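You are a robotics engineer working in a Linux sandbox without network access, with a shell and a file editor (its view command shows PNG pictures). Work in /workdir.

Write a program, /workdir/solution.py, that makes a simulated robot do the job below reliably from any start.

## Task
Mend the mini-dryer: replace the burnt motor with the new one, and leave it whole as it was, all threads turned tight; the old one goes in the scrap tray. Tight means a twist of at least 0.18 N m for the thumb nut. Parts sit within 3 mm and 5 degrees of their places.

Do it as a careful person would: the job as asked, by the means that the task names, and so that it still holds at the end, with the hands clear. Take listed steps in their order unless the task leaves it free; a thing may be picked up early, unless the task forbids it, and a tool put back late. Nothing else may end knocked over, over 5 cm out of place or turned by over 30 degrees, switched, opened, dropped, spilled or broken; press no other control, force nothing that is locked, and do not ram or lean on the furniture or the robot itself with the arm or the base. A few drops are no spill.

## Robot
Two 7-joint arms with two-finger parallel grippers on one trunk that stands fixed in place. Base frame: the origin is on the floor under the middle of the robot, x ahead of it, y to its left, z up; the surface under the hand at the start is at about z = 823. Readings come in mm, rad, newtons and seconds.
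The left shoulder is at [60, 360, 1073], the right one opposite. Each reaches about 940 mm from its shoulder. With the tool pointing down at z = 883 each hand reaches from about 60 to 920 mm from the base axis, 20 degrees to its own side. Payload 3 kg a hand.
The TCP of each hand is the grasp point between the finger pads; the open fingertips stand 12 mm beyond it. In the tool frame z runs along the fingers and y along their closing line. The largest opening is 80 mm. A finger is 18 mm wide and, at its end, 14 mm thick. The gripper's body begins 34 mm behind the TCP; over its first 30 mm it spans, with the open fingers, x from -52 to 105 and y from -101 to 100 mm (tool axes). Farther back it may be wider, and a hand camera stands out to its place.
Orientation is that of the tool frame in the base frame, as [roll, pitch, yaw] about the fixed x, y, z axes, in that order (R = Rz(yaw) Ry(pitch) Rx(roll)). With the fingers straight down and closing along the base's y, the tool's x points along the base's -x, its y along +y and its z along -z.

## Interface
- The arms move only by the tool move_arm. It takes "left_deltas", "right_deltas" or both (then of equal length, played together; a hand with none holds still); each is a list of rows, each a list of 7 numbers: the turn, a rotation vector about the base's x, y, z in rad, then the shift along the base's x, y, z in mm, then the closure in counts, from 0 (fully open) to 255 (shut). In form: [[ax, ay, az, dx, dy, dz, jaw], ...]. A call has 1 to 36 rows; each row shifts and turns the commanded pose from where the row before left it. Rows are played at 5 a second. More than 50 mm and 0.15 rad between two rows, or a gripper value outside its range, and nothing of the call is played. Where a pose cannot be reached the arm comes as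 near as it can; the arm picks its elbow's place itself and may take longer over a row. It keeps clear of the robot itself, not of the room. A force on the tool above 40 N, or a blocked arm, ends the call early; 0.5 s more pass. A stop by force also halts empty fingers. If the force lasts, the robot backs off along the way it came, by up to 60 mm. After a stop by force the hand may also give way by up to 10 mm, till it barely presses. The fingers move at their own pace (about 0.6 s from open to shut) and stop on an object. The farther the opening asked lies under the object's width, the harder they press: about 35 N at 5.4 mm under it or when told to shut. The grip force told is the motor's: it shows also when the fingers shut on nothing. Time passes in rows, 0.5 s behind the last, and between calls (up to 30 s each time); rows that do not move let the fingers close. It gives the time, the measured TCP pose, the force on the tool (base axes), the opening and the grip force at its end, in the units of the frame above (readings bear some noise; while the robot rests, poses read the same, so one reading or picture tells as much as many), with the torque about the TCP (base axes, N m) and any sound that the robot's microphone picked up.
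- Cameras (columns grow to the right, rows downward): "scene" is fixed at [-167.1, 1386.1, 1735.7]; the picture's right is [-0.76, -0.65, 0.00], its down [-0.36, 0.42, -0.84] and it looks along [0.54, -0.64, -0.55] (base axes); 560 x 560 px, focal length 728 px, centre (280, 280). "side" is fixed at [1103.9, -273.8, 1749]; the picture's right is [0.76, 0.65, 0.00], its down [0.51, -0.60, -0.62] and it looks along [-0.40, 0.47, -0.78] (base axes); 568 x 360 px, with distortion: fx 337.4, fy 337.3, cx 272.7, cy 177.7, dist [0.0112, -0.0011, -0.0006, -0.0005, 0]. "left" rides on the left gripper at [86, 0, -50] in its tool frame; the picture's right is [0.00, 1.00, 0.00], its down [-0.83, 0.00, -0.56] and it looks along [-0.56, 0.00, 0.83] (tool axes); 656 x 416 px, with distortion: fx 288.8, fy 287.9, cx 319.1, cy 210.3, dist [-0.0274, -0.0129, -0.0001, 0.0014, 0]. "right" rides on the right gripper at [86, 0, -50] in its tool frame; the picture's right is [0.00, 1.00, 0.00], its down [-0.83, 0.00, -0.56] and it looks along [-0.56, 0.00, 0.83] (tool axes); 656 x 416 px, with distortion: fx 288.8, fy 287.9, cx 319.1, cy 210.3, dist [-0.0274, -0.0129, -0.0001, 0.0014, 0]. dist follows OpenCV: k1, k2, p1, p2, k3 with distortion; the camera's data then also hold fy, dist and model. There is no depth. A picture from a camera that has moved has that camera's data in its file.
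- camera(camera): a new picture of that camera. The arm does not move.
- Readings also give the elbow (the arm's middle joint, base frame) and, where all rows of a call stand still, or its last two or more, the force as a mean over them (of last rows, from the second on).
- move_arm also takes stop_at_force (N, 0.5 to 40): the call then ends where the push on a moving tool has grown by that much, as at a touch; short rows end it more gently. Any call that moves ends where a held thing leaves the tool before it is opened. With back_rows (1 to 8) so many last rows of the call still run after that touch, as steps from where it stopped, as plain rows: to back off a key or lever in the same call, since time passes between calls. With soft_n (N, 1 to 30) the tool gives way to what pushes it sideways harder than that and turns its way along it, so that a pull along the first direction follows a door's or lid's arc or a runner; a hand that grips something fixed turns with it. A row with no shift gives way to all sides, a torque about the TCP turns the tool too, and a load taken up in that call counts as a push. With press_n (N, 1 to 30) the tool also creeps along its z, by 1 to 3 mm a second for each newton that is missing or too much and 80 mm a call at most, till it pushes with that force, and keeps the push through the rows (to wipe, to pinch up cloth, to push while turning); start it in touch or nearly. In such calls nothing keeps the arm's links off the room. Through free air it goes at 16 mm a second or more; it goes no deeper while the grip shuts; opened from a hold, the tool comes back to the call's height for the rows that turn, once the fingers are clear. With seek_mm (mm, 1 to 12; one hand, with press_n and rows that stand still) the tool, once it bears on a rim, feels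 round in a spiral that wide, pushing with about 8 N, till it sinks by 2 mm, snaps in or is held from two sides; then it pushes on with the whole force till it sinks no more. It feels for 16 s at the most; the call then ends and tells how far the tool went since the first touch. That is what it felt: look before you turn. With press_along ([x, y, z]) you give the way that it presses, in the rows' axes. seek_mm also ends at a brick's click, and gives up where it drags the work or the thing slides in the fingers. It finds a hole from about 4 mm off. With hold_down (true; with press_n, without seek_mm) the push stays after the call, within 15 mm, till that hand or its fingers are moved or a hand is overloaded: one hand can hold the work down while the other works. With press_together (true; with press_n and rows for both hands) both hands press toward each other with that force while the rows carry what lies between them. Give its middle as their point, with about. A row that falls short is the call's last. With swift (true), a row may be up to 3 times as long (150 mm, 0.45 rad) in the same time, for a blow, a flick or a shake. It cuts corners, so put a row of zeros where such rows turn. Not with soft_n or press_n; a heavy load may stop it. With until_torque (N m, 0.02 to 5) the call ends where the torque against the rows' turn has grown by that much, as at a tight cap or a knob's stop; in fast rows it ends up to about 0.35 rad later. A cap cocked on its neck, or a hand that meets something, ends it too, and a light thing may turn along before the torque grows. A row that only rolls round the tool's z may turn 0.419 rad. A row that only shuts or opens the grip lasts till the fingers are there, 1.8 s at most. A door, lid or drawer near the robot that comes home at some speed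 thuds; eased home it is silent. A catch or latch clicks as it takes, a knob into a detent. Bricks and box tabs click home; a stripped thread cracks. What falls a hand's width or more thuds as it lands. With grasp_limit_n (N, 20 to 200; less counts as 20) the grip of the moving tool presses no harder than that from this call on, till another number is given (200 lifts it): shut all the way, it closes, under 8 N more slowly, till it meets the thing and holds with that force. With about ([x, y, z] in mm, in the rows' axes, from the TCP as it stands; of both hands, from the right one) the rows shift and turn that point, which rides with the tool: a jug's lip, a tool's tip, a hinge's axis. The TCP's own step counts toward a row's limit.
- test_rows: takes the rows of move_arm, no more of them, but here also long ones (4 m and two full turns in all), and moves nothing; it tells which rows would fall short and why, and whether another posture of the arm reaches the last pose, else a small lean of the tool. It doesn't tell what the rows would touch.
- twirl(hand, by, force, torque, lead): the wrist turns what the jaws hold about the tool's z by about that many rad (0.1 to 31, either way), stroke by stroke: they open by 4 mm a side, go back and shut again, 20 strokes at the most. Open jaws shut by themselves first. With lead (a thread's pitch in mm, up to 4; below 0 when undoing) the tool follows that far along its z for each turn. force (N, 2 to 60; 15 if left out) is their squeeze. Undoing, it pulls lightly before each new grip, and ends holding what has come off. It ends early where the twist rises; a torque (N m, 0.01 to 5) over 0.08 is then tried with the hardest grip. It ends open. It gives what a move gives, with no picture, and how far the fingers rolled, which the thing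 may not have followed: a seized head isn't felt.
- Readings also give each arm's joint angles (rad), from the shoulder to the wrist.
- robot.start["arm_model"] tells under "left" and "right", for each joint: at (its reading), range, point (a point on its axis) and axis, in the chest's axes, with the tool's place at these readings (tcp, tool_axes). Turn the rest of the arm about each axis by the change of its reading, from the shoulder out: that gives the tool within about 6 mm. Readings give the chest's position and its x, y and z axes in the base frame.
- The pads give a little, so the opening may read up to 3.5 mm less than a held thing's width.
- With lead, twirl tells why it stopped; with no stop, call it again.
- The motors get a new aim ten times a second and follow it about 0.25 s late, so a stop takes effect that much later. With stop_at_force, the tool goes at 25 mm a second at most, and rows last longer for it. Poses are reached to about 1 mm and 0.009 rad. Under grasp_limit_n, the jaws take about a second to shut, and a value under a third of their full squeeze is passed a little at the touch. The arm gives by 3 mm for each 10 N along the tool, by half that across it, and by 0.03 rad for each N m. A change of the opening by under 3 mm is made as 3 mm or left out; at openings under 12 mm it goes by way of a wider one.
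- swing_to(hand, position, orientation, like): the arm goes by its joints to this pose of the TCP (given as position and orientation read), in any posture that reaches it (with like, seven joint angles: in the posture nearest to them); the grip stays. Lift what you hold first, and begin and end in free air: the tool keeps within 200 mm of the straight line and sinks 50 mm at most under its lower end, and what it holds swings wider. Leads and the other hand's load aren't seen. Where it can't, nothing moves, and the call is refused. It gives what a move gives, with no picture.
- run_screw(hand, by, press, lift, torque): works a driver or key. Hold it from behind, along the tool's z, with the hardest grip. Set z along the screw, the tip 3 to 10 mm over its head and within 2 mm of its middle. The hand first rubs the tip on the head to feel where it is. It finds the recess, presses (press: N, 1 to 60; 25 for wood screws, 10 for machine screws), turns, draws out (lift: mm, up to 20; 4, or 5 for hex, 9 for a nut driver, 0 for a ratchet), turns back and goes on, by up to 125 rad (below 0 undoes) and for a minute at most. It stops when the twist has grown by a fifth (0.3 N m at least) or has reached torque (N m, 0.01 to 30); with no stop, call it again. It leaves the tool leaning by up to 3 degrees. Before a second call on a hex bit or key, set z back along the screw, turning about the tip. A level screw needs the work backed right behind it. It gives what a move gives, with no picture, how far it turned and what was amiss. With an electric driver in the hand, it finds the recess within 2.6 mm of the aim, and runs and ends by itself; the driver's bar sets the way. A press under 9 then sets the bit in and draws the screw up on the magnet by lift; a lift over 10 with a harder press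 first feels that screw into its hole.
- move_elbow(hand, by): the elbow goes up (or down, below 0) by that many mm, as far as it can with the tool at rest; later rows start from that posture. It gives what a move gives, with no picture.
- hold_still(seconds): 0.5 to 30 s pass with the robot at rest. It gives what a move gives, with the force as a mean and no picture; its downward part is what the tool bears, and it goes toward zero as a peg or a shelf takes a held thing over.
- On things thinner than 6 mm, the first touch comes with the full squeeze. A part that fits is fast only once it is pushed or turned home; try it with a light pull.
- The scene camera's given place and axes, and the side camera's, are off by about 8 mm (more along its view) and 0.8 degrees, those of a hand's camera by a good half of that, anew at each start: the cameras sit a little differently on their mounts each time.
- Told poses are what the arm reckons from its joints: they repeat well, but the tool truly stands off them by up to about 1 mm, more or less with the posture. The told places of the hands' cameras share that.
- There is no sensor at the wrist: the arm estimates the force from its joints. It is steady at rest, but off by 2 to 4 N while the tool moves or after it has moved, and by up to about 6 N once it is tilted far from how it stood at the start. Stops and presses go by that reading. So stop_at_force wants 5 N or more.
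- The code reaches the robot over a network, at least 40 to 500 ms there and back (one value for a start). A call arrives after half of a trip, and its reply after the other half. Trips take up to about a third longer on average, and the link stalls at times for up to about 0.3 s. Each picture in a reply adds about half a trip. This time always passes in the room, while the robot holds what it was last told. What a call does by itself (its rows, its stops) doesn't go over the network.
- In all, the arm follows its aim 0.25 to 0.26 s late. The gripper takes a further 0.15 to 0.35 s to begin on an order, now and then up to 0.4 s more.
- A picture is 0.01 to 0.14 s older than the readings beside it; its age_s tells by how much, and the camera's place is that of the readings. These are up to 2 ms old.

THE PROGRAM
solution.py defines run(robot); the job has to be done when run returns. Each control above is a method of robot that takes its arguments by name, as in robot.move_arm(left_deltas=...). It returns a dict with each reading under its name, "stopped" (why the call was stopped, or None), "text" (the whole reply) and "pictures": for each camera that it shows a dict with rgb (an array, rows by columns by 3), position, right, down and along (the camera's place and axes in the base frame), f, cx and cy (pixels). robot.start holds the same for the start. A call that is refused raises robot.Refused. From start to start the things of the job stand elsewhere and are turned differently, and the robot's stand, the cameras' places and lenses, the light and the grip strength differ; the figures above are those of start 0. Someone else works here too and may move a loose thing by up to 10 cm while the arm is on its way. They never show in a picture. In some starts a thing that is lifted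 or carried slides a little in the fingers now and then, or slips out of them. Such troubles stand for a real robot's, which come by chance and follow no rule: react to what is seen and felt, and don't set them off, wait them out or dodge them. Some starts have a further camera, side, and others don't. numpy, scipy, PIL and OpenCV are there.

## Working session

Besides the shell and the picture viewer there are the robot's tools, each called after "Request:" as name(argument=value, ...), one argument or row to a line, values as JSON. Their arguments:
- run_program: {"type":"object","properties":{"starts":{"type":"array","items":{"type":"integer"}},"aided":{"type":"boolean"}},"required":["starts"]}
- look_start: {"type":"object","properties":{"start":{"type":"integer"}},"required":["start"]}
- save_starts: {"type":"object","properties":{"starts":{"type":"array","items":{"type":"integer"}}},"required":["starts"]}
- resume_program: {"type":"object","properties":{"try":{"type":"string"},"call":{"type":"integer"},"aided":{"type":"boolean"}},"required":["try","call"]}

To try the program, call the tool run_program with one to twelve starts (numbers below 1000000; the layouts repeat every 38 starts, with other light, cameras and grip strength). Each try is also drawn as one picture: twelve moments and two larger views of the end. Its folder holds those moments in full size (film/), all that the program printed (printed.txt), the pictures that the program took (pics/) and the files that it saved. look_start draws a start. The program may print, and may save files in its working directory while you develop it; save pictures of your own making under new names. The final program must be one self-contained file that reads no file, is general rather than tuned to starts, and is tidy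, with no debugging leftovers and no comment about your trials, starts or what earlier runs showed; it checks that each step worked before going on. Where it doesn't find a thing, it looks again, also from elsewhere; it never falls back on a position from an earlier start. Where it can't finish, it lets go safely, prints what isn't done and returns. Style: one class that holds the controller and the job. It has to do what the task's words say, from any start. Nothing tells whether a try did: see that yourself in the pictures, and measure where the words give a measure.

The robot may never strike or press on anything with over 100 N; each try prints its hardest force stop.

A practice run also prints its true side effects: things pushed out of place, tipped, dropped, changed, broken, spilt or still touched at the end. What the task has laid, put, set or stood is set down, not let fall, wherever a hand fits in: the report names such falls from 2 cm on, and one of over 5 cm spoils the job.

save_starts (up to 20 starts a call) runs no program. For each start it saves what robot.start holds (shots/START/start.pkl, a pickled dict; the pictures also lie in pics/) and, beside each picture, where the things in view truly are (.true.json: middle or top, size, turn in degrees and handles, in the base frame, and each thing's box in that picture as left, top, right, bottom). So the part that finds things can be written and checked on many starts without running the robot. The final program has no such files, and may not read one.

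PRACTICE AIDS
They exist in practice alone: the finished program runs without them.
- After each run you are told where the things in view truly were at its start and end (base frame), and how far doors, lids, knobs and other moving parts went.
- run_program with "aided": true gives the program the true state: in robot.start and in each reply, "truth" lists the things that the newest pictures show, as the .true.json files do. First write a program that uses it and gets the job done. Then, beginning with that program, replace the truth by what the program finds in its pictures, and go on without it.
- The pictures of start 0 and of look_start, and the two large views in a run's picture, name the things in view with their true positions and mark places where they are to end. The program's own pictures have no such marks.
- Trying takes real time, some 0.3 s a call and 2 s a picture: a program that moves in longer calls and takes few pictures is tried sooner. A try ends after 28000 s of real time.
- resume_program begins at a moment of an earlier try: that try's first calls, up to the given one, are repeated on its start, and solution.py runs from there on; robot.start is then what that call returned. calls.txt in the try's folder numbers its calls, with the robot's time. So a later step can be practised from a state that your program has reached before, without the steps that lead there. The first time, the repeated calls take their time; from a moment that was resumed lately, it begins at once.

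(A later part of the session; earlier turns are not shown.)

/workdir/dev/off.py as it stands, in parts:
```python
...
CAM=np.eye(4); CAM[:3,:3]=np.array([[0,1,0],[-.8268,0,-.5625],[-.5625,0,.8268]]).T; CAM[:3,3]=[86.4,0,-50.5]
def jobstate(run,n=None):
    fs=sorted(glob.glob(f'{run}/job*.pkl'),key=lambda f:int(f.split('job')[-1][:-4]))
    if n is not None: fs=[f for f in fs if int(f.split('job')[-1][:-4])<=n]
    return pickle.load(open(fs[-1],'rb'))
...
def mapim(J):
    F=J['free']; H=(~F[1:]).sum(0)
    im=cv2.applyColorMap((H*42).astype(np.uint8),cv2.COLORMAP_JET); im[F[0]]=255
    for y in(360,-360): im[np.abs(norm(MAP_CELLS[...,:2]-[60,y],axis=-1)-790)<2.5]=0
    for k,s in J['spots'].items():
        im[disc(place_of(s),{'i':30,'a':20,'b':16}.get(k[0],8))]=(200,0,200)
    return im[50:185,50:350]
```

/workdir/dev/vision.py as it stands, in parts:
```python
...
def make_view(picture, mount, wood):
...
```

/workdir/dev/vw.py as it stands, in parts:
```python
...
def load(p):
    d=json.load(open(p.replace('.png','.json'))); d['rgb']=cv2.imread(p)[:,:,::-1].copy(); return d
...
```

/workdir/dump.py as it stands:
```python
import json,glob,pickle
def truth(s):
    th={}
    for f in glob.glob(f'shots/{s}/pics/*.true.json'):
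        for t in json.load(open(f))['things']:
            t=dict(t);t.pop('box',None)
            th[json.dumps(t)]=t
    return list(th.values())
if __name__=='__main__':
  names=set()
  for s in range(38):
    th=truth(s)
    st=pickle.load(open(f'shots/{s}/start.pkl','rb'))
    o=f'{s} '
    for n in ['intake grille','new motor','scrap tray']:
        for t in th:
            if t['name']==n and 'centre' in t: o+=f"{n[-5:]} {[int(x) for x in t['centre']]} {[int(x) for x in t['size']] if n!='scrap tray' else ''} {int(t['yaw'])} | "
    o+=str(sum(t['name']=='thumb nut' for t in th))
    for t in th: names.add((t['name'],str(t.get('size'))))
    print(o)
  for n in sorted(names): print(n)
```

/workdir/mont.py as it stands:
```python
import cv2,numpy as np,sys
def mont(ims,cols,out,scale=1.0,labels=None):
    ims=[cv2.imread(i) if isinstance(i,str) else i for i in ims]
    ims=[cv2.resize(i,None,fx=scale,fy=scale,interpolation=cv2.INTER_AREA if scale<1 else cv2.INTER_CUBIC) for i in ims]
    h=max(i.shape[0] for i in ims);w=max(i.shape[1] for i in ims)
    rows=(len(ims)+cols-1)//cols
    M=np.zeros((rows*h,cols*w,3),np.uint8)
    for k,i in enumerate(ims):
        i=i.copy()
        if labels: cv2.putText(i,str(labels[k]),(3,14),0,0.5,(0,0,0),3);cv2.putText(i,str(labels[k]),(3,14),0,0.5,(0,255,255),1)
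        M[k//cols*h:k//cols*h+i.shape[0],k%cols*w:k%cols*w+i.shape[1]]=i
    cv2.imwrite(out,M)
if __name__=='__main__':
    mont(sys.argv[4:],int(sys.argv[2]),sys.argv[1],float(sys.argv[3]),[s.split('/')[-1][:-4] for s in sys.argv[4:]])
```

View /tmp/a.png

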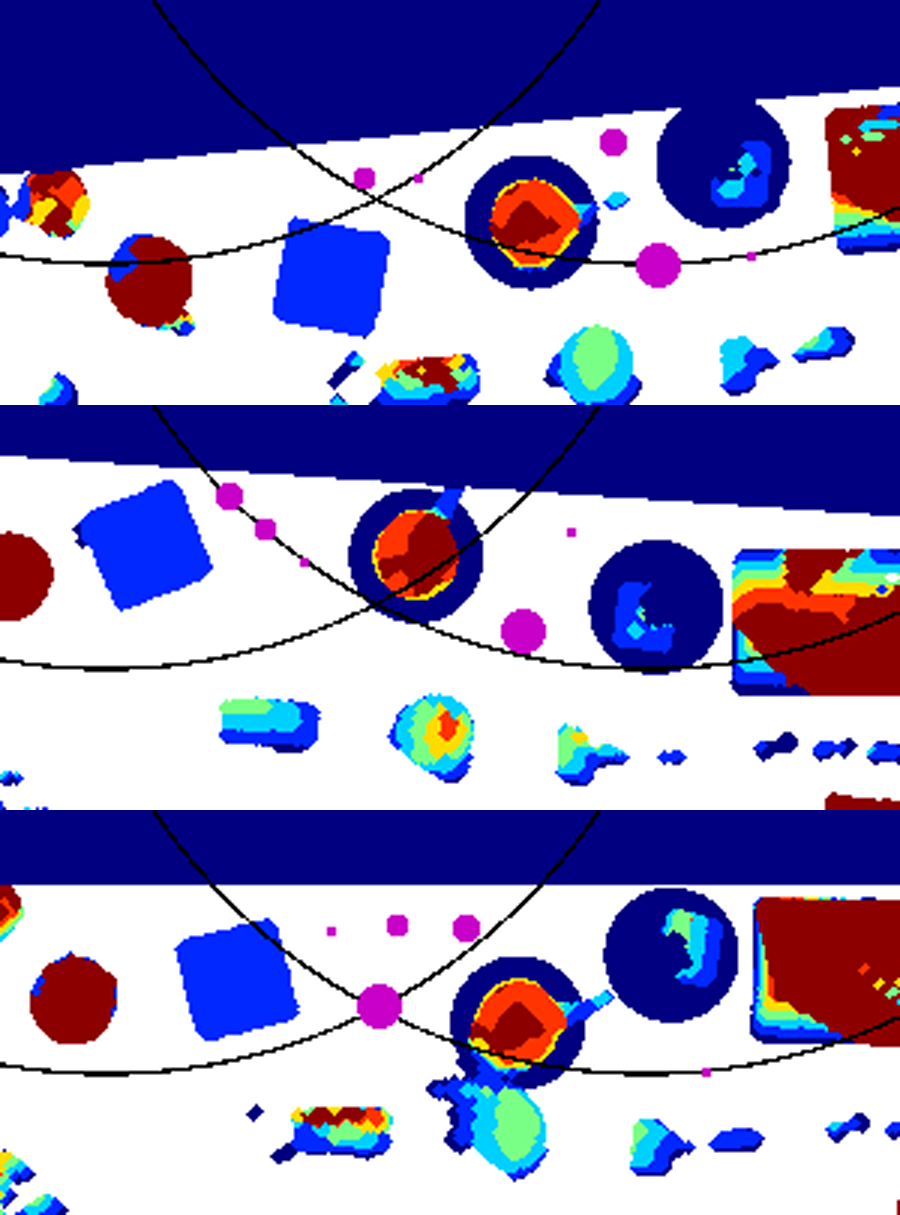

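```bash
cd /workdir && ls runs/014_start2/pics | grep png | tr '\n' ' '; echo; grep camera runs/014_start2/calls.txt | awk '{print $1}' | tr '\n' ' '; du -sh runs; df -h . | tail -1
```

```text
000_left.png 000_right.png 000_scene.png 000_side.png 005_left.png 008_left.png 012_left.png 016_left.png 020_left.png 024_left.png 028_left.png 032_left.png 036_left.png 040_left.png 043_left.png 049_right.png 052_right.png 056_right.png 060_right.png 064_right.png 068_right.png 072_right.png 076_right.png 080_right.png 083_right.png 087_right.png 091_right.png 094_right.png 098_right.png 103_left.png 107_left.png 110_left.png 114_left.png 117_left.png 121_left.png 125_left.png 140_left.png 147_left.png 164_left.png 171_left.png 179_left.png 
4 7 10 13 16 19 22 25 28 31 34 38 41 44 47 50 53 56 59 62 65 68 71 74 77 81 84 87 90 93 96 99 111 117 131 137 145 783M	runs
/dev/vda        252G  2.4G   79G   3% /
```

```bash
cd /workdir && cat >> dev/off.py <<'E'
def picpath(run,call):
    cs=[int(l.split()[0]) for l in open(f'{run}/calls.txt') if 'camera' in l]
    ps=sorted((p for p in glob.glob(f'{run}/pics/*.png') if '/000_' not in p),key=lambda p:int(p.split('/')[-1].split('_')[0]))
    return ps[cs.index(call)]
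def cview(run,call,J=None):
    J=J or jobstate(run); p=picpath(run,call); h='left' if 'left' in p else 'right'
    pic=load(p); v=make_view(pic,J['mount'][h],J['wood'][h]); raw=make_view(pic,np.zeros(6),J['wood'][h]).pose
    return v,pic['rgb'],raw@inv(CAM)
def sheet(ims,cols=2,out='/tmp/a.png'):
    H=max(i.shape[0] for i in ims); W=max(i.shape[1] for i in ims)
    ims=[cv2.copyMakeBorder(np.ascontiguousarray(i),0,H-i.shape[0],0,W-i.shape[1],0) for i in ims]
    ims+=[ims[0]*0]*(-len(ims)%cols)
    cv2.imwrite(out,np.vstack([np.hstack(ims[i:i+cols]) for i in range(0,len(ims),cols)]))
def cim(run,call): return cv2.imread(picpath(run,call))
E
cat > /tmp/a1.py <<'E'
exec(open('/workdir/dev/off.py').read())
r='runs/014_start2'
J=jobstate(r,134)
m=cv2.resize(mapim(J)[:104,100:264],None,fx=4,fy=4,interpolation=cv2.INTER_NEAREST)
sheet([cim(r,145),cim(r,137),cim(r,16),m])
E
python3 /tmp/a1.py
```

```text
(no output)
```

View /tmp/a.png

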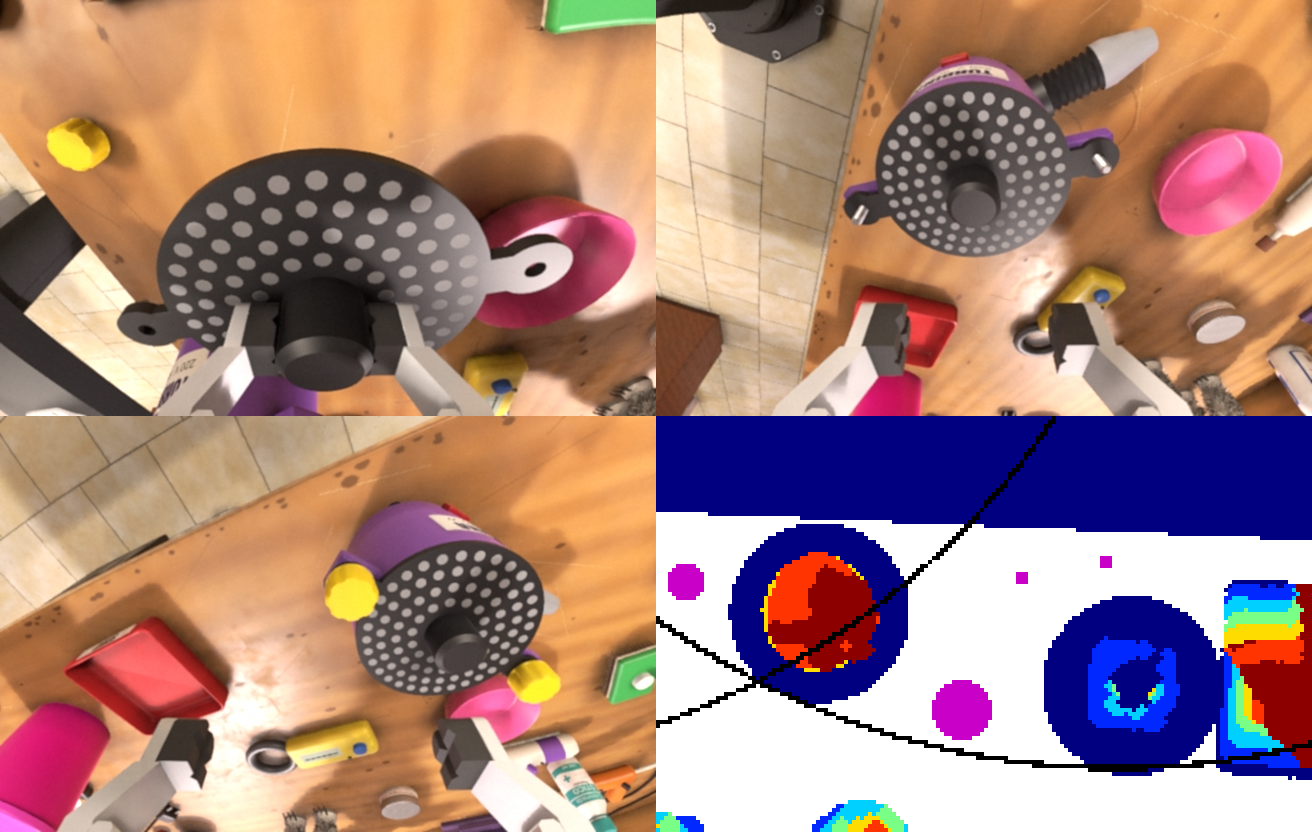

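```bash
cd /workdir && for s in 31 22; do echo "--- $s"; grep -n -A14 -m1 'slide_dryer' runs/014_start$s/log.txt | cut -c1-250 | grep -v ' al '; done; echo; grep -n 'stopped' runs/014_start31/log.txt | cut -c1-260
```

```text
--- 31
9:93 179s == slide_dryer([744.84, 90.63, 810.91]) real 130
10-96 184s find_grille(<800.8 78.6 915.9 y-84.7 t0.0>,6) -> <800.7 78.5 916.0 y-84.8 t0.0>
11-96 184s find(left,intake grille,[0.0, -0.14, -0.28, -0.42, -0.56],..) -> (<800.7 78.5 916.0 y-84.8 t0.0>,Grip(24,[800.84, 78.63, 915.91],165,-8))
12-97 188s   . move_arm l p[800.6, 78.1, 944.9] F[0.2, 0.2, -0.2] M[0.01, -0.09, -0.05] gap 49.9 0.1 q7 -2.805 
14-98 189s align(left,<800.7 78.5 944.7 y165.0 t8.0>,0.70) -> None
15-99 191s   . move_arm l p[800.8, 78.5, 944.7] F[1.8, -0.9, -0.2] M[0.25, -0.1, -0.09] gap 29.2 42.0 q7 -2.805 
16-101 195s   . move_arm l p[746.6, 88.7, 954.5] F[5.9, -1.5, 4.5] M[0.15, -0.07, -0.13] gap 28.9 40.6 q7 -2.738 
17-102 196s   . move_arm l p[745.9, 87.4, 954.3] F[3.8, -3.4, 13.5] M[0.28, -0.06, -0.08] gap 28.9 40.9 q7 -2.737 
18-103 199s   . move_arm l p[745.6, 87.1, 954.1] F[1.7, 0.9, 0.4] M[0.08, -0.04, 0.06] gap 49.9 0.1 q7 -2.74 
19-107 204s   T [('ousing', [794, 105, 875], -91, 0), ('grille', [795, 73, 934], -91, 0), ('mb nut', [796, 147, 937], -91, 0), ('mb nut', [794, -1, 937], -91, 0)]
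20-107 204s find_grille(<745.8 87.4 915.9 y-84.8 t0.0>,6) -> None
21-113 217s find_grille(<745.8 87.4 915.9 y-84.8 t0.0>,130) -> <794.9 72.6 915.8 y-90.9 t0.0>
22-113 217s find_grille(<745.8 87.4 915.9 y-84.8 t0.0>,130) -> <795.0 72.9 915.8 y-91.0 t0.0>
23-113 217s find_grille(<745.8 87.4 810.9 y-84.8 t0.0>,130) -> None
--- 22
8:93 180s == slide_dryer([689.47, 45.1, 816.22]) real 132
9-96 185s find_grille(<745.5 61.1 921.2 y-52.5 t0.0>,6) -> <745.2 61.1 921.3 y-52.6 t0.0>
10-96 185s find(left,intake grille,[0.0, -0.14, -0.28, -0.42, -0.56],..) -> (<745.2 61.1 921.3 y-52.6 t0.0>,Grip(26,[745.47, 61.1, 921.22],150,0))
11-97 189s   . move_arm l p[745.3, 61.3, 949.6] F[1.5, 1.6, 1.4] M[-0.09, 0.13, 0.04] gap 49.9 0.0 q7 -3.032 
13-98 191s align(left,<745.2 61.1 949.3 y150.0 t0.0>,0.70) -> None
14-99 193s   . move_arm l p[745.3, 61.1, 949.8] F[4.9, -0.6, 1.3] M[-0.08, 0.15, 0.05] gap 29.3 35.7 q7 -3.032 
15-101 198s   . move_arm l p[693.7, 49.5, 957.1] F[13.1, 3.0, 2.4] M[0.56, -0.53, -0.2] gap 29.7 36.1 q7 -2.93 
16-102 199s   . move_arm l p[695.3, 48.7, 956.8] F[12.9, 3.9, 11.6] M[0.41, -0.25, -0.11] gap 29.7 35.9 q7 -2.93 
17-103 202s   . move_arm l p[697.6, 50.1, 956.9] F[0.1, 1.0, 2.5] M[-0.05, -0.16, -0.08] gap 50.4 0.1 q7 -2.934 
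18-107 206s   T [('ousing', [696, 77, 881], -56, 0), ('grille', [716, 51, 940], -56, 0), ('mb nut', [674, 112, 943], -56, 0), ('mb nut', [757, -10, 943], -56, 0)]
19-107 206s find_grille(<695.2 48.7 921.2 y-52.6 t0.0>,6) -> None
20-113 220s find_grille(<695.2 48.7 921.2 y-52.6 t0.0>,130) -> <715.4 51.6 921.1 y-55.7 t0.0>
21-113 220s find_grille(<695.2 48.7 921.2 y-52.6 t0.0>,130) -> <715.5 51.7 921.2 y-55.7 t0.0>
22-113 220s find_grille(<695.2 48.7 816.2 y-52.6 t0.0>,130) -> None
```

```bash
cd /workdir && for s in 22 0; do echo "--- $s"; grep -n -B7 -m1 'did not get where' runs/014_start$s/log.txt | cut -c1-420 | grep -v ' al '; done
```

```text
--- 22
91-223 633s   . twirl l p[667.9, 131.4, 961.8] F[1.8, 0.7, 0.4] M[-0.03, 0.08, -0.15] gap 27.3 17.6 q7 1.785 fingers rolled: -6.283 | strokes: 3 | stopped: it has come off its thread and is still held
92-223 633s twirl(-52.70) -> (it has come off its thread and is still held,39.98)
93-224 634s   . move_arm l p[667.8, 131.4, 961.8] F[1.6, 0.7, 0.4] M[-0.03, 0.06, -0.15] gap 27.1 35.1 q7 1.785 
94-225 636s   . move_arm l p[667.8, 131.8, 995.1] F[1.1, 0.3, 0.8] M[-0.06, 0.2, -0.18] gap 27.1 34.9 q7 1.799 
95-225 636s setting_grip(left,<652.0 284.0 816.2 y-90.0 t0.0>) -> Grip(26,[652.0, 284.0, 816.22],180,0)
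96-226 638s   . move_arm l p[660.7, 200.5, 1070.7] F[1.8, 0.4, 1.9] M[0.05, 0.17, 0.04] gap 27.1 35.0 q7 2.073 left hand out of reach, approached as far as the arm can: row 7 (row 7: joint 7 at its end (1 is at the shoulder); short by 7.0 mm and 0.052 rad)
97-227 639s   . move_arm l p[660.6, 200.6, 1070.7] F[1.7, 0.4, 2.2] M[0.05, 0.15, 0.04] gap 27.1 35.2 q7 2.073 left hand out of reach, approached as far as the arm can: row 1 (row 1: joint 7 at its end (1 is at the shoulder); short by 28.0 mm and 0.122 rad)
98:227 639s !! set_down: the left arm did not get where it was sent (it fell short)
--- 0
297-338 1279s   . twirl l p[658.8, 164.1, 958.3] F[-1.2, -1.0, -0.5] M[-0.11, -0.03, 0.16] gap 41.4 0.0 q7 -1.977 fingers rolled: 0.017 | strokes: 2 | stopped: the twist at the wrist rose to the torque asked for
298-338 1279s twirl(4) -> (the twist at the wrist rose to the torque asked for,0.02)
299-339 1280s   . move_arm l p[658.8, 164.1, 958.3] F[-1.1, -0.9, -0.4] M[-0.13, -0.01, 0.15] gap 46.5 0.0 q7 -1.977 
300-340 1282s == put_on(second thumb nut) real 1254
301-341 1289s   . move_arm l p[649.5, -9.9, 1077.2] F[-0.7, 0.5, 0.1] M[-0.19, 0.08, 0.07] gap 46.5 0.1 q7 1.836 left hand out of reach, approached as far as the arm can: row 36 (row 36: joint 1 at its end (1 is at the shoulder); short by 4.0 mm and 0.052 rad)
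302-342 1290s   . move_arm l p[650.0, -10.6, 1077.1] F[-1.0, 0.2, 0.9] M[-0.29, 0.08, 0.23] gap 46.5 0.1 q7 1.857 left hand out of reach, approached as far as the arm can: row 1 (row 1: joint 1 at its end (1 is at the shoulder); short by 5.0 mm and 0.087 rad)
303-343 1294s   . move_arm l p[648.0, -21.6, 1003.0] F[-0.9, -0.2, 0.8] M[-0.1, -0.06, 0.36] gap 46.5 0.1 q7 2.068 left hand out of reach, approached as far as the arm can: row 3 (row 3: joint 1, 7 at its end (1 is at the shoulder); short by 18.0 mm and 0.052 rad)
304:343 1294s !! find: the left arm did not get where it was sent (it fell short)
```

```bash
cd /workdir && grep -n -B16 -A8 -m1 'slipped' runs/014_start23/log.txt | cut -c1-300 | grep -v ' al '; echo ----; grep -n -B7 -A4 'slipped' runs/014_start0/log.txt | cut -c1-300 | grep -v ' al '
```

```text
203-288 996s == put_on(new motor) real 968
204-295 1016s find_round(new motor,[669.19, 458.63, 859.31],130,()) -> (<669.6 455.3 859.3 y-0.0 t0.0>,0.21)
205-295 1016s find_round(new motor,[669.19, 458.63, 871.31],130,()) -> (<665.3 465.0 871.3 y-0.0 t0.0>,0.15)
206-295 1016s find_round(new motor,[669.19, 458.63, 832.31],130,()) -> (<669.8 459.3 832.3 y-0.0 t0.0>,0.45)
207-295 1016s find_round(new motor,[669.19, 458.63, 824.31],130,()) -> (<670.3 459.3 824.3 y-0.0 t0.0>,0.41)
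208-298 1028s   . move_arm l p[670.3, 459.9, 981.8] F[-0.1, 0.0, 2.9] M[0.01, 0.05, -0.06] gap 47.7 0.0 q7 -3.138 
209-300 1030s find_round(new motor,[669.78, 459.31, 832.31],6,()) -> (<670.3 459.5 832.3 y-0.0 t0.0>,0.43)
210-300 1030s find(left,new motor,(0)) -> (<670.3 459.5 832.3 y-0.0 t0.0>,Grip(26,[669.78, 459.31, 832.31],195,0))
211-301 1034s   . move_arm l p[670.2, 459.1, 897.8] F[-0.7, -1.4, 1.7] M[0.04, -0.11, 0.07] gap 47.7 0.0 q7 -3.178 
213-302 1035s align(left,<670.3 459.5 897.3 y-165.0 t0.0>,0.70) -> None
214-303 1037s   . move_arm l p[670.2, 458.9, 897.8] F[-1.2, -0.5, 1.1] M[0.15, -0.32, 0.2] gap 25.4 39.8 q7 -3.183 
215-304 1039s   . move_arm l p[670.2, 458.7, 936.9] F[-0.9, -0.3, -3.2] M[-0.01, -0.08, 0.08] gap 25.4 39.9 q7 -3.159 
216-304 1039s setting_grip(left,<745.4 117.2 859.3 y-63.4 t0.0>) -> Grip(26,[745.41, 117.25, 859.31],162,0)
217-305 1041s   . move_arm l p[672.9, 428.5, 1079.6] F[-1.6, 0.4, 1.5] M[0.09, -0.12, 0.05] gap 0.0 31.0 q7 -3.101 heard: thud | stopped in row 5 (left hand): the held thing left the tool; the commanded pose is now the measured one
218-305 1041s held_pose(left) -> <673.1 428.5 1014.0 y-168.2 t0.2>
219:305 1041s !! put_on: the new motor slipped out of the fingers
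220-305 1041s == recover() real 995
221-309 1057s   T [(' motor', [737, 581, 851], 47, 90)]
222-309 1057s find_round(dryer,[745.41, 117.25, 824.31],6,()) -> (<745.2 117.1 824.3 y-0.0 t0.0>,0.61)
223-309 1057s find_studs(<745.2 117.1 824.3 y-63.4 t0.0>,0.21) -> (<745.3 117.2 824.3 y-63.2 t0.0>,0.27)
224-309 1057s find(left,dryer,..,..) -> (<745.3 117.2 824.3 y-63.2 t0.0>,Grip(26,[745.41, 117.25, 824.31],165,0))
225-309 1057s == put_on(new motor) real 1006
226-315 1072s find_round(new motor,[673.08, 428.5, 859.31],130,()) -> (<732.6 551.3 859.3 y-0.0 t0.0>,0.09)
227-315 1072s find_round(new motor,[673.08, 428.5, 871.31],130,()) -> (<735.8 555.0 871.3 y-0.0 t0.0>,0.07)
----
218-269 960s align(left,<788.2 247.6 850.5 y14.7 t0.0>,0.70) -> None
219-270 962s   . move_arm l p[788.1, 246.9, 850.5] F[-1.1, -0.4, 0.8] M[-0.27, 0.11, 0.11] gap 30.0 35.2 q7 0.237 
220-271 964s   . move_arm l p[787.9, 247.1, 890.1] F[-1.0, -0.4, -0.6] M[-0.24, 0.05, 0.33] gap 30.0 35.4 q7 0.248 
221-271 964s setting_grip(left,<708.3 107.9 927.3 y-47.1 t0.0>) -> Grip(25,[708.29, 107.89, 927.32],-137,0)
222-272 965s   . move_arm l p[788.1, 247.6, 1015.5] F[-0.8, 0.4, 0.4] M[-0.3, -0.03, 0.15] gap 0.0 26.8 q7 0.272 stopped in row 4 (left hand): the held thing left the tool; the commanded pose is now the measured one
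223-272 965s held_pose(left) -> <788.4 247.7 987.4 y104.4 t0.1>
224:272 965s !! put_on: the intake grille slipped out of the fingers
225-272 965s == recover() real 942
226-276 978s   T [('filter', [708, 109, 919], -47, 0), ('grille', [795, 254, 841], 123, 0)]
227-276 978s find_round(dryer,[708.29, 107.89, 822.32],6,()) -> (<708.4 107.8 822.3 y-0.0 t0.0>,0.62)
228-276 978s find_studs(<708.4 107.8 822.3 y-47.1 t0.0>,0.21) -> (<708.5 107.8 822.3 y-47.2 t0.0>,0.31)
--
233-280 991s find(left,intake grille,(0)) -> (<794.7 253.8 822.5 y123.1 t0.1>,Grip(14,[788.38, 247.66, 822.48],14,0))
234-281 995s   . move_arm l p[795.2, 254.1, 850.5] F[-1.8, 0.0, 0.6] M[-0.28, -0.06, 0.34] gap 49.8 0.2 q7 0.017 
236-282 996s align(left,<794.8 253.7 850.5 y14.4 t0.0>,0.70) -> None
237-283 998s   . move_arm l p[795.1, 254.2, 850.6] F[-1.9, -0.1, 0.6] M[-0.25, -0.07, 0.35] gap 30.0 34.5 q7 0.019 
238-284 1000s   . move_arm l p[794.8, 253.7, 891.3] F[-1.0, 0.0, 0.5] M[-0.37, -0.07, 0.08] gap 0.0 17.9 q7 0.023 stopped in row 1 (left hand): the held thing left the tool; the commanded pose is now the measured one
239-284 1000s held_pose(left) -> <794.3 253.6 863.1 y123.1 t0.2>
240:284 1000s !! put_on: the intake grille slipped out of the fingers
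241-284 1000s == recover() real 961
242-288 1014s   T [('grille', [791, 252, 841], 130, 0)]
243-288 1014s find_round(dryer,[708.46, 107.82, 822.32],6,()) -> (<708.0 107.7 822.3 y-0.0 t0.0>,0.58)
244-288 1014s find_studs(<708.0 107.7 822.3 y-47.2 t0.0>,0.21) -> (<708.1 107.5 822.3 y-47.2 t0.0>,0.24)
```

```bash
cd /workdir && awk '/== put_on\(new motor/{f=1} f' runs/014_start35/log.txt | grep -v ' al \|align' | cut -c1-230 | awk 'NR<26 || NR>48' | head -110
```

```text
203 788s == put_on(new motor) real 828
210 807s find_round(new motor,[725.13, 449.06, 853.13],130,()) -> (<724.6 448.2 853.1 y-0.0 t0.0>,0.24)
210 807s find_round(new motor,[725.13, 449.06, 865.13],130,()) -> (<724.3 444.7 865.1 y-0.0 t0.0>,0.17)
210 807s find_round(new motor,[725.13, 449.06, 826.13],130,()) -> (<725.4 449.3 826.1 y-0.0 t0.0>,0.44)
210 807s find_round(new motor,[725.13, 449.06, 818.13],130,()) -> (<725.9 449.7 818.1 y-0.0 t0.0>,0.39)
212 812s   . move_arm l p[725.6, 449.7, 976.0] F[-0.5, 1.5, 0.8] M[-0.1, 0.01, 0.02] gap 47.7 0.1 q7 1.548 
214 814s find_round(new motor,[725.38, 449.31, 826.13],6,()) -> (<725.6 449.7 826.1 y-0.0 t0.0>,0.41)
214 814s find(left,new motor,(0)) -> (<725.6 449.7 826.1 y-0.0 t0.0>,Grip(25,[725.38, 449.31, 826.13],105,0))
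215 818s   . move_arm l p[725.6, 449.6, 891.2] F[0.7, 1.3, 1.3] M[-0.22, -0.03, 0.06] gap 47.7 0.0 q7 1.513 
217 821s   . move_arm l p[725.8, 449.6, 891.6] F[1.1, 1.2, 0.9] M[-0.22, 0.01, 0.06] gap 25.7 37.0 q7 1.513 
218 823s   . move_arm l p[725.5, 449.6, 930.7] F[0.3, 1.3, -4.9] M[-0.22, 0.06, -0.02] gap 25.7 37.4 q7 1.531 
218 823s setting_grip(left,<739.3 39.1 853.1 y-108.3 t0.0>) -> Grip(26,[739.32, 39.07, 853.13],207,0)
222 834s   T [(' motor', [695, 17, 1002], 169, 0)]
222 834s find_held(new motor,<695.5 17.3 1033.9 y-153.4 t0.3>,<0.1 0.0 65.5 y-0.0 t0.2>) -> (<0.1 0.0 67.3 y-0.0 t0.2>,0.42)
222 834s find_round(dryer,[739.32, 39.07, 818.13],6) -> (<738.5 39.1 818.1 y-0.0 t0.0>,0.35)
222 834s find_seat(v,new motor) -> <738.5 39.1 853.1 y-0.0 t0.0>
224 840s   . move_arm l p[738.6, 40.2, 935.3] F[-0.2, 1.3, -3.2] M[-0.22, -0.05, 0.01] gap 25.4 36.8 q7 -2.15 
233 851s   . move_arm l p[739.5, 39.4, 924.8] F[2.1, 1.3, -3.6] M[-0.16, 0.16, 0.08] gap 25.4 36.7 q7 -2.14 stopped in row 10 (left hand): F
233 851s held_pose(left) -> <739.4 39.3 857.5 y-153.0 t0.0>
237 857s   . move_arm l p[739.7, 39.4, 925.0] F[1.8, 1.9, -3.0] M[-0.21, 0.13, 0.13] gap 25.4 36.6 q7 -2.147 stopped in row 10 (left hand): F
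237 857s held_pose(left) -> <739.6 39.3 857.7 y-153.5 t0.0>
249 870s   . move_arm l p[738.5, 40.3, 925.0] F[1.2, 3.0, -0.7] M[-0.33, 0.2, 0.1] gap 25.4 36.8 q7 -2.147 stopped in row 10 (left hand): F
249 870s held_pose(left) -> <738.4 40.2 857.7 y-153.5 t0.0>
253 876s   . move_arm l p[738.3, 40.2, 924.7] F[3.2, 0.8, -3.2] M[-0.1, 0.13, 0.05] gap 25.4 37.1 q7 -2.136 stopped in row 11 (left hand): F
253 876s held_pose(left) -> <738.3 40.1 857.4 y-153.0 t0.1>
344 984s == recover() real 1004
344 984s roomiest(new motor,..,818.13,(left,0)) -> Grip(25,[620.0, -60.0, 818.13],45,0)
344 984s setting_grip(left,<620.0 -60.0 818.1 y135.0 t0.0>) -> Grip(25,[620.0, -60.0, 818.13],45,0)
346 995s   . move_arm l p[619.2, -60.6, 975.3] F[0.0, 1.8, -2.8] M[-0.12, -0.01, 0.03] gap 25.1 36.6 q7 1.384 
348 997s   T [(' motor', [619, -61, 935], 12, 2)]
348 997s find_held(new motor,<619.5 -60.4 975.0 y45.4 t0.2>,<0.1 0.0 67.3 y-0.0 t0.2>) -> (<2.0 0.0 75.6 y-0.0 t1.8>,0.42)
349 1000s   . move_arm l p[620.2, -59.8, 920.4] F[1.2, 0.2, -1.0] M[0.01, 0.09, 0.0] gap 0.0 28.5 q7 1.389 stopped in row 3 (left hand): the held thing left the tool; the commanded pose is now the measured one
349 1000s held_pose(left) -> <620.1 -59.5 844.8 y44.9 t0.3>
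349 1000s !! set_down: the new motor slipped out of the fingers
349 1000s == recover() real 1018
354 1016s   T [(' motor', [623, -46, 854], 11, 0)]
354 1016s find_round(dryer,[738.5, 39.12, 818.13],6,()) -> (<738.3 39.1 818.1 y-0.0 t0.0>,0.61)
354 1016s find_studs(<738.3 39.1 818.1 y-108.3 t0.0>,0.21) -> (<738.2 39.2 818.1 y-108.1 t0.0>,0.34)
354 1016s find(left,dryer,..,..) -> (<738.2 39.2 818.1 y-108.1 t0.0>,Grip(26,[738.5, 39.12, 818.13],150,0))
354 1016s == put_on(new motor) real 1026
360 1029s find_round(new motor,[620.07, -59.55, 853.13],130,()) -> (<623.1 -43.8 853.1 y-0.0 t0.0>,0.24)
360 1029s find_round(new motor,[620.07, -59.55, 865.13],130,()) -> (<623.3 -42.4 865.1 y-0.0 t0.0>,0.16)
360 1029s find_round(new motor,[620.07, -59.55, 826.13],130,()) -> (<621.8 -47.8 826.1 y-0.0 t0.0>,0.45)
360 1029s find_round(new motor,[620.07, -59.55, 818.13],130,()) -> (<622.6 -46.8 818.1 y-0.0 t0.0>,0.52)
362 1034s   . move_arm l p[622.5, -47.5, 967.0] F[1.6, 1.3, 0.9] M[-0.12, 0.31, 0.0] gap 49.6 0.0 q7 0.497 
364 1036s find_round(new motor,[622.56, -46.78, 818.13],6,()) -> (<622.4 -46.7 818.1 y-0.0 t0.0>,0.48)
364 1036s find(left,new motor,(0)) -> (<622.4 -46.7 818.1 y44.9 t0.0>,Grip(23,[622.56, -46.78, 818.13],15,0))
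365 1040s   . move_arm l p[622.1, -45.9, 883.4] F[1.7, -0.2, -2.1] M[-0.03, 0.28, 0.1] gap 49.6 0.2 q7 0.449 
367 1043s   . move_arm l p[621.9, -46.2, 883.6] F[0.6, 1.1, -1.2] M[-0.1, 0.22, 0.07] gap 25.7 37.1 q7 0.445 
368 1045s   . move_arm l p[622.3, -46.4, 923.6] F[0.9, 1.6, -5.3] M[-0.06, 0.08, -0.22] gap 25.7 37.5 q7 0.459 
368 1045s setting_grip(left,<738.2 39.2 853.1 y-108.1 t0.0>) -> Grip(26,[738.21, 39.18, 853.13],207,0)
371 1053s   T [(' motor', [695, 16, 1004], -156, 0)]
371 1053s find_held(new motor,<695.4 16.4 1033.3 y-152.9 t0.2>,<-0.2 0.0 65.5 y-0.0 t0.1>) -> (<-0.2 0.0 65.3 y-0.0 t0.1>,0.40)
371 1053s find_round(dryer,[738.21, 39.18, 818.13],6) -> (<738.5 39.1 818.1 y-0.0 t0.0>,0.35)
371 1053s find_seat(v,new motor) -> <738.5 39.1 853.1 y-0.0 t0.0>
373 1059s   . move_arm l p[738.9, 39.6, 933.8] F[0.5, -0.2, -2.3] M[0.1, 0.18, -0.02] gap 25.7 37.2 q7 -2.436 
384 1073s   . move_arm l p[739.1, 39.0, 918.5] F[0.9, 0.7, -4.2] M[-0.02, 0.15, -0.03] gap 25.7 37.2 q7 -2.433 stopped in row 12 (left hand): F
384 1073s held_pose(left) -> <739.3 39.2 853.2 y-152.8 t0.5>
385 1075s   . move_arm l p[738.4, 39.9, 918.6] F[1.4, 0.6, -2.0] M[-0.01, 0.17, -0.06] gap 47.7 0.1 q7 -2.435 
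386 1076s == put_on(air filter) real 1072
388 1085s   . move_arm l p[832.0, 343.9, 919.8] F[-0.5, 2.4, -0.7] M[-0.17, 0.05, 0.04] gap 67.6 0.0 q7 -0.265 
390 1086s   T [(' motor', [738, 40, 889], -156, 0)]
390 1086s find_round(air filter,[832.31, 343.79, 818.13],6,()) -> (<832.0 343.7 818.1 y-0.0 t0.0>,0.61)
390 1086s find(left,air filter,(0)) -> (<832.0 343.7 818.1 y0.1 t0.0>,Grip(24,[832.31, 343.79, 818.13],0,0))
391 1091s   . move_arm l p[831.8, 343.6, 834.7] F[-0.7, 2.4, 0.8] M[-0.19, -0.02, -0.02] gap 67.6 0.0 q7 -0.283 
393 1094s   . move_arm l p[831.9, 343.9, 835.0] F[-0.4, 1.9, -0.1] M[-0.17, 0.04, -0.02] gap 57.7 17.8 q7 -0.283 
394 1096s   . move_arm l p[832.0, 343.7, 874.5] F[2.8, 1.9, -2.1] M[-0.19, 0.31, -0.11] gap 57.7 17.7 q7 -0.276 
394 1096s setting_grip(left,<738.5 39.1 903.1 y-108.1 t0.0>) -> Grip(26,[738.47, 39.15, 903.13],207,0)
397 1104s   T [('filter', [694, 17, 979], -108, 1)]
397 1104s find_held(air filter,<693.7 17.4 985.1 y-153.0 t0.2>,<-0.2 0.0 16.8 y-0.0 t0.2>) -> (<-0.2 0.0 17.0 y0.0 t0.2>,0.60)
397 1104s find_round(dryer,[738.47, 39.15, 818.13],6) -> (<738.6 39.2 818.1 y-0.0 t0.0>,0.37)
397 1104s find_seat(v,air filter) -> <738.6 39.2 903.1 y-0.0 t0.0>
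399 1107s   . move_arm l p[739.3, 38.7, 945.8] F[1.3, 0.2, 1.2] M[0.03, 0.18, 0.05] gap 57.7 17.8 q7 -2.426 
404 1116s   . move_arm l p[739.3, 39.4, 919.8] F[3.1, 1.2, 0.3] M[-0.04, 0.34, 0.03] gap 57.7 17.7 q7 -2.428 stopped in row 17 (left hand): F
404 1116s held_pose(left) -> <739.1 39.2 902.8 y-153.0 t0.0>
405 1117s   . move_arm l p[739.3, 39.4, 919.8] F[3.0, 1.3, 0.2] M[-0.08, 0.35, 0.05] gap 67.6 0.0 q7 -2.428 
406 1118s == put_on(intake grille) real 1103
408 1125s   . move_arm l p[748.8, 258.5, 931.0] F[-0.1, 1.3, -1.0] M[0.0, 0.01, 0.06] gap 49.6 0.0 q7 -2.471 
410 1126s   T [(' motor', [738, 39, 889], -156, 0), ('filter', [739, 39, 914], -108, 0)]
410 1126s find_grille(<748.4 259.2 818.1 y-45.2 t0.0>,6) -> <748.4 259.2 818.4 y-45.1 t0.0>
410 1126s find(left,intake grille,(0)) -> (<748.4 259.2 818.4 y-45.1 t0.0>,Grip(26,[748.44, 259.2, 818.13],-135,0))
411 1131s   . move_arm l p[747.7, 258.7, 845.8] F[2.1, 2.3, -0.2] M[-0.14, 0.16, -0.02] gap 49.6 0.1 q7 -2.513 
415 1136s   . move_arm l p[748.5, 259.7, 846.4] F[1.8, 1.3, -0.5] M[-0.08, 0.21, -0.08] gap 30.1 36.9 q7 -2.501 
416 1138s   . move_arm l p[748.5, 259.7, 886.3] F[-0.4, 0.8, -3.7] M[-0.07, 0.01, -0.02] gap 30.1 37.1 q7 -2.477 
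416 1138s setting_grip(left,<738.6 39.2 923.1 y-108.1 t0.0>) -> Grip(26,[738.62, 39.2, 923.13],-198,-0)
419 1145s   T [('grille', [691, 53, 986], -108, 0)]
419 1145s find_grille(<690.9 53.8 968.6 y-108.1 t0.2>,9,(0.88,0.92,0.96,1.00)) -> <691.1 53.6 968.1 y-108.2 t0.2>
419 1145s find_round(dryer,[738.62, 39.2, 818.13],6) -> (None,0.00)
419 1145s !! find_seat: the seat of the intake grille is not where it was
419 1145s == recover() real 1118
419 1145s setting_grip(left,<748.0 260.0 818.1 y-45.0 t0.0>) -> Grip(26,[748.0, 260.0, 818.13],-135,-0)
421 1153s   . move_arm l p[748.1, 260.2, 936.2] F[0.5, -0.1, -0.1] M[0.04, 0.05, -0.1] gap 30.1 37.0 q7 -2.442 
423 1154s   T [('grille', [748, 260, 926], -45, 0)]
423 1154s find_grille(<748.0 260.0 908.0 y-44.7 t0.3>,9,(0.88,0.92,0.96,1.00)) -> <747.7 259.9 908.3 y-44.6 t0.3>
424 1159s   . move_arm l p[749.3, 260.4, 846.5] F[0.1, 2.0, 1.7] M[-0.17, 0.05, 0.02] gap 30.1 37.1 q7 -2.487 stopped in row 4 (left hand): F
424 1159s held_pose(left) -> <748.9 260.3 818.3 y-45.1 t0.1>
425 1161s   . move_arm l p[749.3, 260.3, 846.4] F[-0.1, 1.7, 1.2] M[-0.13, 0.05, 0.0] gap 49.9 0.1 q7 -2.487 
426 1162s set_down(left,Grip(26,[748.0, 260.0, 818.13],-135,-0)) -> True
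431 1180s   T [('grille', [749, 260, 836], -45, 0)]
431 1180s find_round(dryer,[738.62, 39.2, 818.13],6,()) -> (<738.6 39.3 818.1 y-0.0 t0.0>,0.63)
431 1180s find_studs(<738.6 39.3 818.1 y-108.1 t0.0>,0.21) -> (<738.4 39.2 818.1 y-108.3 t0.0>,0.31)
431 1180s find(left,dryer,..,..) -> (<738.4 39.2 818.1 y-108.3 t0.0>,Grip(26,[738.62, 39.2, 818.13],150,0))
431 1180s == put_on(intake grille) real 1137
433 1188s   . move_arm l p[748.4, 260.7, 930.3] F[2.1, 1.0, 2.5] M[-0.01, 0.31, -0.02] gap 49.9 0.1 q7 -2.527 
435 1189s find_grille(<748.9 260.3 818.1 y-45.1 t0.0>,6) -> <748.8 260.0 818.2 y-45.1 t0.0>
435 1189s find(left,intake grille,(0)) -> (<748.8 260.0 818.2 y-45.1 t0.0>,Grip(26,[748.94, 260.27, 818.13],-135,0))
436 1194s   . move_arm l p[748.9, 260.2, 846.4] F[0.2, 0.1, -0.3] M[0.07, 0.09, 0.01] gap 49.9 0.1 q7 -2.559 
438 1197s   . move_arm l p[749.0, 260.1, 846.4] F[0.0, 0.2, -0.5] M[0.07, 0.04, 0.01] gap 30.1 37.3 q7 -2.559 
439 1199s   . move_arm l p[749.1, 260.1, 886.7] F[1.4, 1.8, -0.8] M[-0.16, 0.15, 0.03] gap 30.1 36.5 q7 -2.546 
439 1199s setting_grip(left,<738.4 39.2 923.1 y-108.3 t0.0>) -> Grip(26,[738.43, 39.2, 923.13],-198,0)
```

```bash
cd /workdir && tail -9 runs/014_start35/log.txt | cut -c1-200; grep '\. twirl' runs/014_start15/log.txt | tail -n +7 | cut -c1-330 | sed 's/\. twirl l//; s/F\[[^]]*\]//; s/fingers rolled//'; python3 - <<'E'
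import pickle
s=pickle.load(open('/workdir/shots/0/start.pkl','rb'))
for h in('left','right'):
    m=s['arm_model'][h]; print(type(m), m.keys() if isinstance(m,dict) else '')
    for k,v in m.items():
        if k=='joints':
            for j in v: print(j)
        else: print(k,v)
E
```

```text
479 1306s   . move_arm l p[748.5, 260.6, 930.3] F[-0.1, 1.1, 0.2] M[-0.04, 0.0, -0.05] gap 49.9 0.1 q7 -2.611 
481 1308s find_grille(<748.3 260.2 818.1 y-44.9 t0.0>,6) -> <748.5 260.0 818.3 y-44.8 t0.0>
481 1308s find(left,intake grille,(0)) -> (<748.5 260.0 818.3 y-44.8 t0.0>,Grip(26,[748.33, 260.15, 818.13],-135,0))
482 1312s   . move_arm l p[748.4, 259.5, 846.0] F[-1.1, 1.7, -0.8] M[-0.07, -0.09, -0.09] gap 49.9 0.1 q7 -2.649 
483 1313s   al [748.4, 259.7, 846.5] [-3.14, 0.0, 0.784]
483 1313s align(left,<748.5 260.0 846.3 y-134.9 t0.0>,0.70) -> None
484 1315s   . move_arm l p[748.4, 259.7, 846.5] F[-1.3, 2.5, -0.9] M[-0.17, -0.12, -0.09] gap 0.0 26.6 q7 -2.649 
485 1317s   . move_arm l p[748.4, 259.7, 846.5] F[-1.2, 2.7, -1.1] M[-0.16, -0.13, -0.11] gap 49.6 0.0 q7 -2.649 
485 1317s !! put_on: the fingers missed the intake grille
299 1047s    p[782.7, 113.7, 950.1]  M[0.01, -0.13, -0.06] gap 41.4 0.0 q7 -3.396 : 16.232 | strokes: 6
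300 1110s    p[783.2, 113.5, 947.3]  M[0.0, -0.19, -0.06] gap 41.6 0.0 q7 -3.405 : 15.708 | strokes: 6
301 1157s    p[783.0, 112.7, 947.0]  M[0.14, -0.09, 0.0] gap 41.2 0.0 q7 -2.581 : 5.428 | strokes: 5 | stopped: the twist at the wrist rose to the torque asked for
302 1185s    p[781.6, 112.1, 947.0]  M[0.0, -0.17, -0.03] gap 40.9 0.0 q7 -3.498 : 3.997 | strokes: 3
317 1291s    p[780.9, 111.3, 950.1]  M[0.11, -0.25, -0.03] gap 42.6 0.0 q7 1.765 : -17.471 | strokes: 7
318 1366s    p[781.0, 109.3, 952.5]  M[0.02, -0.24, -0.08] gap 41.8 0.1 q7 1.785 : -15.708 | strokes: 6
319 1398s    p[780.9, 110.4, 959.2]  M[-0.02, -0.29, -0.09] gap 26.7 18.9 q7 1.785 : -6.283 | strokes: 3 | stopped: it has come off its thread and is still held
339 1492s    p[779.8, 109.7, 950.5]  M[0.13, -0.28, -0.03] gap 41.6 0.1 q7 -3.396 : 16.232 | strokes: 6
340 1555s    p[780.2, 109.7, 948.4]  M[0.03, -0.34, 0.0] gap 41.4 0.0 q7 -3.41 : 15.708 | strokes: 6
341 1592s    p[780.4, 108.2, 947.5]  M[-0.06, -0.38, 0.0] gap 41.4 0.0 q7 -2.454 : 5.428 | strokes: 4 | stopped: the twist at the wrist rose to the torque asked for
342 1605s    p[780.4, 107.8, 947.5]  M[0.09, -0.36, -0.06] gap 41.4 0.2 q7 -2.505 : 0.017 | strokes: 2 | stopped: the twist at the wrist rose to the torque asked for
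369 1716s    p[780.9, 255.8, 950.2]  M[-0.02, -0.08, 0.03] gap 41.4 0.1 q7 -3.389 : 16.057 | strokes: 6
370 1779s    p[784.1, 252.8, 948.2]  M[-0.04, -0.18, -0.06] gap 41.6 0.1 q7 -3.388 : 15.708 | strokes: 6
371 1825s    p[785.2, 263.9, 948.5]  M[0.06, -0.12, -0.03] gap 41.6 0.0 q7 -0.574 : 6.336 | strokes: 5 | stopped: the twist at the wrist rose to the torque asked for
372 1855s    p[786.2, 262.7, 949.9]  M[0.06, -0.33, 0.02] gap 41.8 0.0 q7 -0.74 : 3.997 | strokes: 4
384 1954s    p[785.7, 264.2, 949.7]  M[0.24, -0.1, -0.05] gap 42.4 0.1 q7 1.993 : -17.994 | strokes: 7
385 2030s    p[785.3, 264.3, 952.7]  M[0.11, -0.18, -0.03] gap 41.4 0.1 q7 1.866 : -15.533 | strokes: 6
386 2062s    p[785.1, 265.4, 958.9]  M[0.11, -0.23, -0.12] gap 26.5 17.9 q7 1.874 : -6.283 | strokes: 3 | stopped: it has come off its thread and is still held
430 2184s    p[785.4, 265.3, 951.3]  M[0.07, -0.3, 0.04] gap 41.6 0.1 q7 -3.403 : 16.057 | strokes: 6
431 2247s    p[785.2, 265.4, 948.5]  M[0.24, -0.3, 0.03] gap 41.6 0.0 q7 -3.403 : 15.708 | strokes: 6
432 2284s    p[784.5, 265.3, 948.1]  M[0.23, -0.31, -0.04] gap 41.6 0.1 q7 -2.459 : 5.445 | strokes: 4 | stopped: the twist at the wrist rose to the torque asked for
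433 2296s    p[784.3, 265.4, 948.3]  M[0.07, -0.21, 0.0] gap 41.6 0.1 q7 -2.525 : 0.017 | strokes: 2 | stopped: the twist at the wrist rose to the torque asked for
<class 'dict'> dict_keys(['at', 'range', 'point', 'axis', 'slides', 'tcp', 'tool_axes'])
at [-0.00681, -0.22393, 0.07226, 1.95267, 0.0171, 1.41162, 0.06126]
range [[-2.86234, 2.86234], [-1.72788, 1.72788], [-2.86234, 2.86234], [0.10472, 3.03687], [-2.86234, 2.86234], [-0.57596, 3.12414], [-3.64774, 2.07694]]
point [[60.0, 360.0, 0.0], [60.0, 360.0, 0.0], [-10.2, 359.5, 308.1], [70.1, 354.1, 326.4], [461.5, 328.8, 347.2], [461.5, 328.8, 347.2], [549.4, 323.4, 240.3]]
axis [[0.0, 0.0, -1.0], [-0.0068, 1.0, 0.0], [0.222, 0.0015, -0.975], [0.0636, 0.9978, 0.016], [-0.9856, 0.0603, 0.1579], [0.0609, 0.9981, -0.0009], [-0.0005, 0.001, 1.0]]
slides [False, False, False, False, False, False, False]
tcp [549.5, 323.3, 140.3]
tool_axes [[-1.0, -0.0003, -0.0005], [-0.0003, 1.0, -0.001], [0.0005, -0.001, -1.0]]
<class 'dict'> dict_keys(['at', 'range', 'point', 'axis', 'slides', 'tcp', 'tool_axes'])
at [0.34872, -0.04852, 0.08535, 1.85284, 0.00401, 1.33727, 0.43371]
range [[-2.86234, 2.86234], [-1.72788, 1.72788], [-2.86234, 2.86234], [0.10472, 3.03687], [-2.86234, 2.86234], [-0.57596, 3.12414], [-3.64774, 2.07694]]
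point [[60.0, -360.0, 0.0], [60.0, -360.0, 0.0], [45.6, -365.2, 315.6], [120.4, -330.6, 319.6], [476.7, -165.5, 310.9], [476.7, -165.5, 310.9], [556.5, -128.6, 203.9]]
axis [[0.0, 0.0, 1.0], [-0.3418, 0.9398, 0.0], [-0.0455, -0.0165, 0.9988], [-0.4205, 0.9073, -0.0041], [0.883, 0.4082, -0.2317], [-0.4197, 0.9077, -0.0003], [-0.0001, -0.0004, -1.0]]
slides [False, False, False, False, False, False, False]
tcp [556.5, -128.6, 103.9]
tool_axes [[-1.0, 0.0006, 0.0001], [0.0006, 1.0, -0.0004], [-0.0001, -0.0004, -1.0]]
```

```bash
cd /workdir && grep -n '!!\|find_tray\|set_down' runs/014_start8/log.txt | tail -8 | cut -c1-200;  grep camera runs/014_start8/calls.txt | awk '{print $1}' | tail -24| tr '\n' ' '; grep -n '!!.*tray' runs/014_start0/log.txt runs/014_start30/log.txt
```

```text
118:157 706s set_down(left,Grip(8,[832.0, 532.0, 817.33],90,-0)) -> True
134:172 746s set_down(left,Grip(25,[720.0, 232.0, 817.33],255,0)) -> True
156:191 799s find_tray(817.33) -> <899.9 -177.9 821.3 y83.4 t0.0>
164:198 818s set_down(right,Grip(18,[884.0, -160.0, 821.33],195,-32)) -> True
166:211 849s !! scrap_motor: the scrap tray was not seen
173:230 898s !! scrap_motor: the scrap tray was not seen
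180:249 948s !! scrap_motor: the scrap tray was not seen
187:268 997s !! scrap_motor: the scrap tray was not seen
178 185 188 191 195 202 205 208 211 216 221 224 227 230 235 240 243 246 249 254 259 262 265 268 runs/014_start0/log.txt:156:203 797s !! scrap_motor: the scrap tray was not seen
runs/014_start30/log.txt:168:213 896s !! scrap_motor: the scrap tray was not seen
runs/014_start30/log.txt:175:230 944s !! scrap_motor: the scrap tray was not seen
runs/014_start30/log.txt:182:247 993s !! scrap_motor: the scrap tray was not seen
runs/014_start30/log.txt:189:264 1042s !! scrap_motor: the scrap tray was not seen
```

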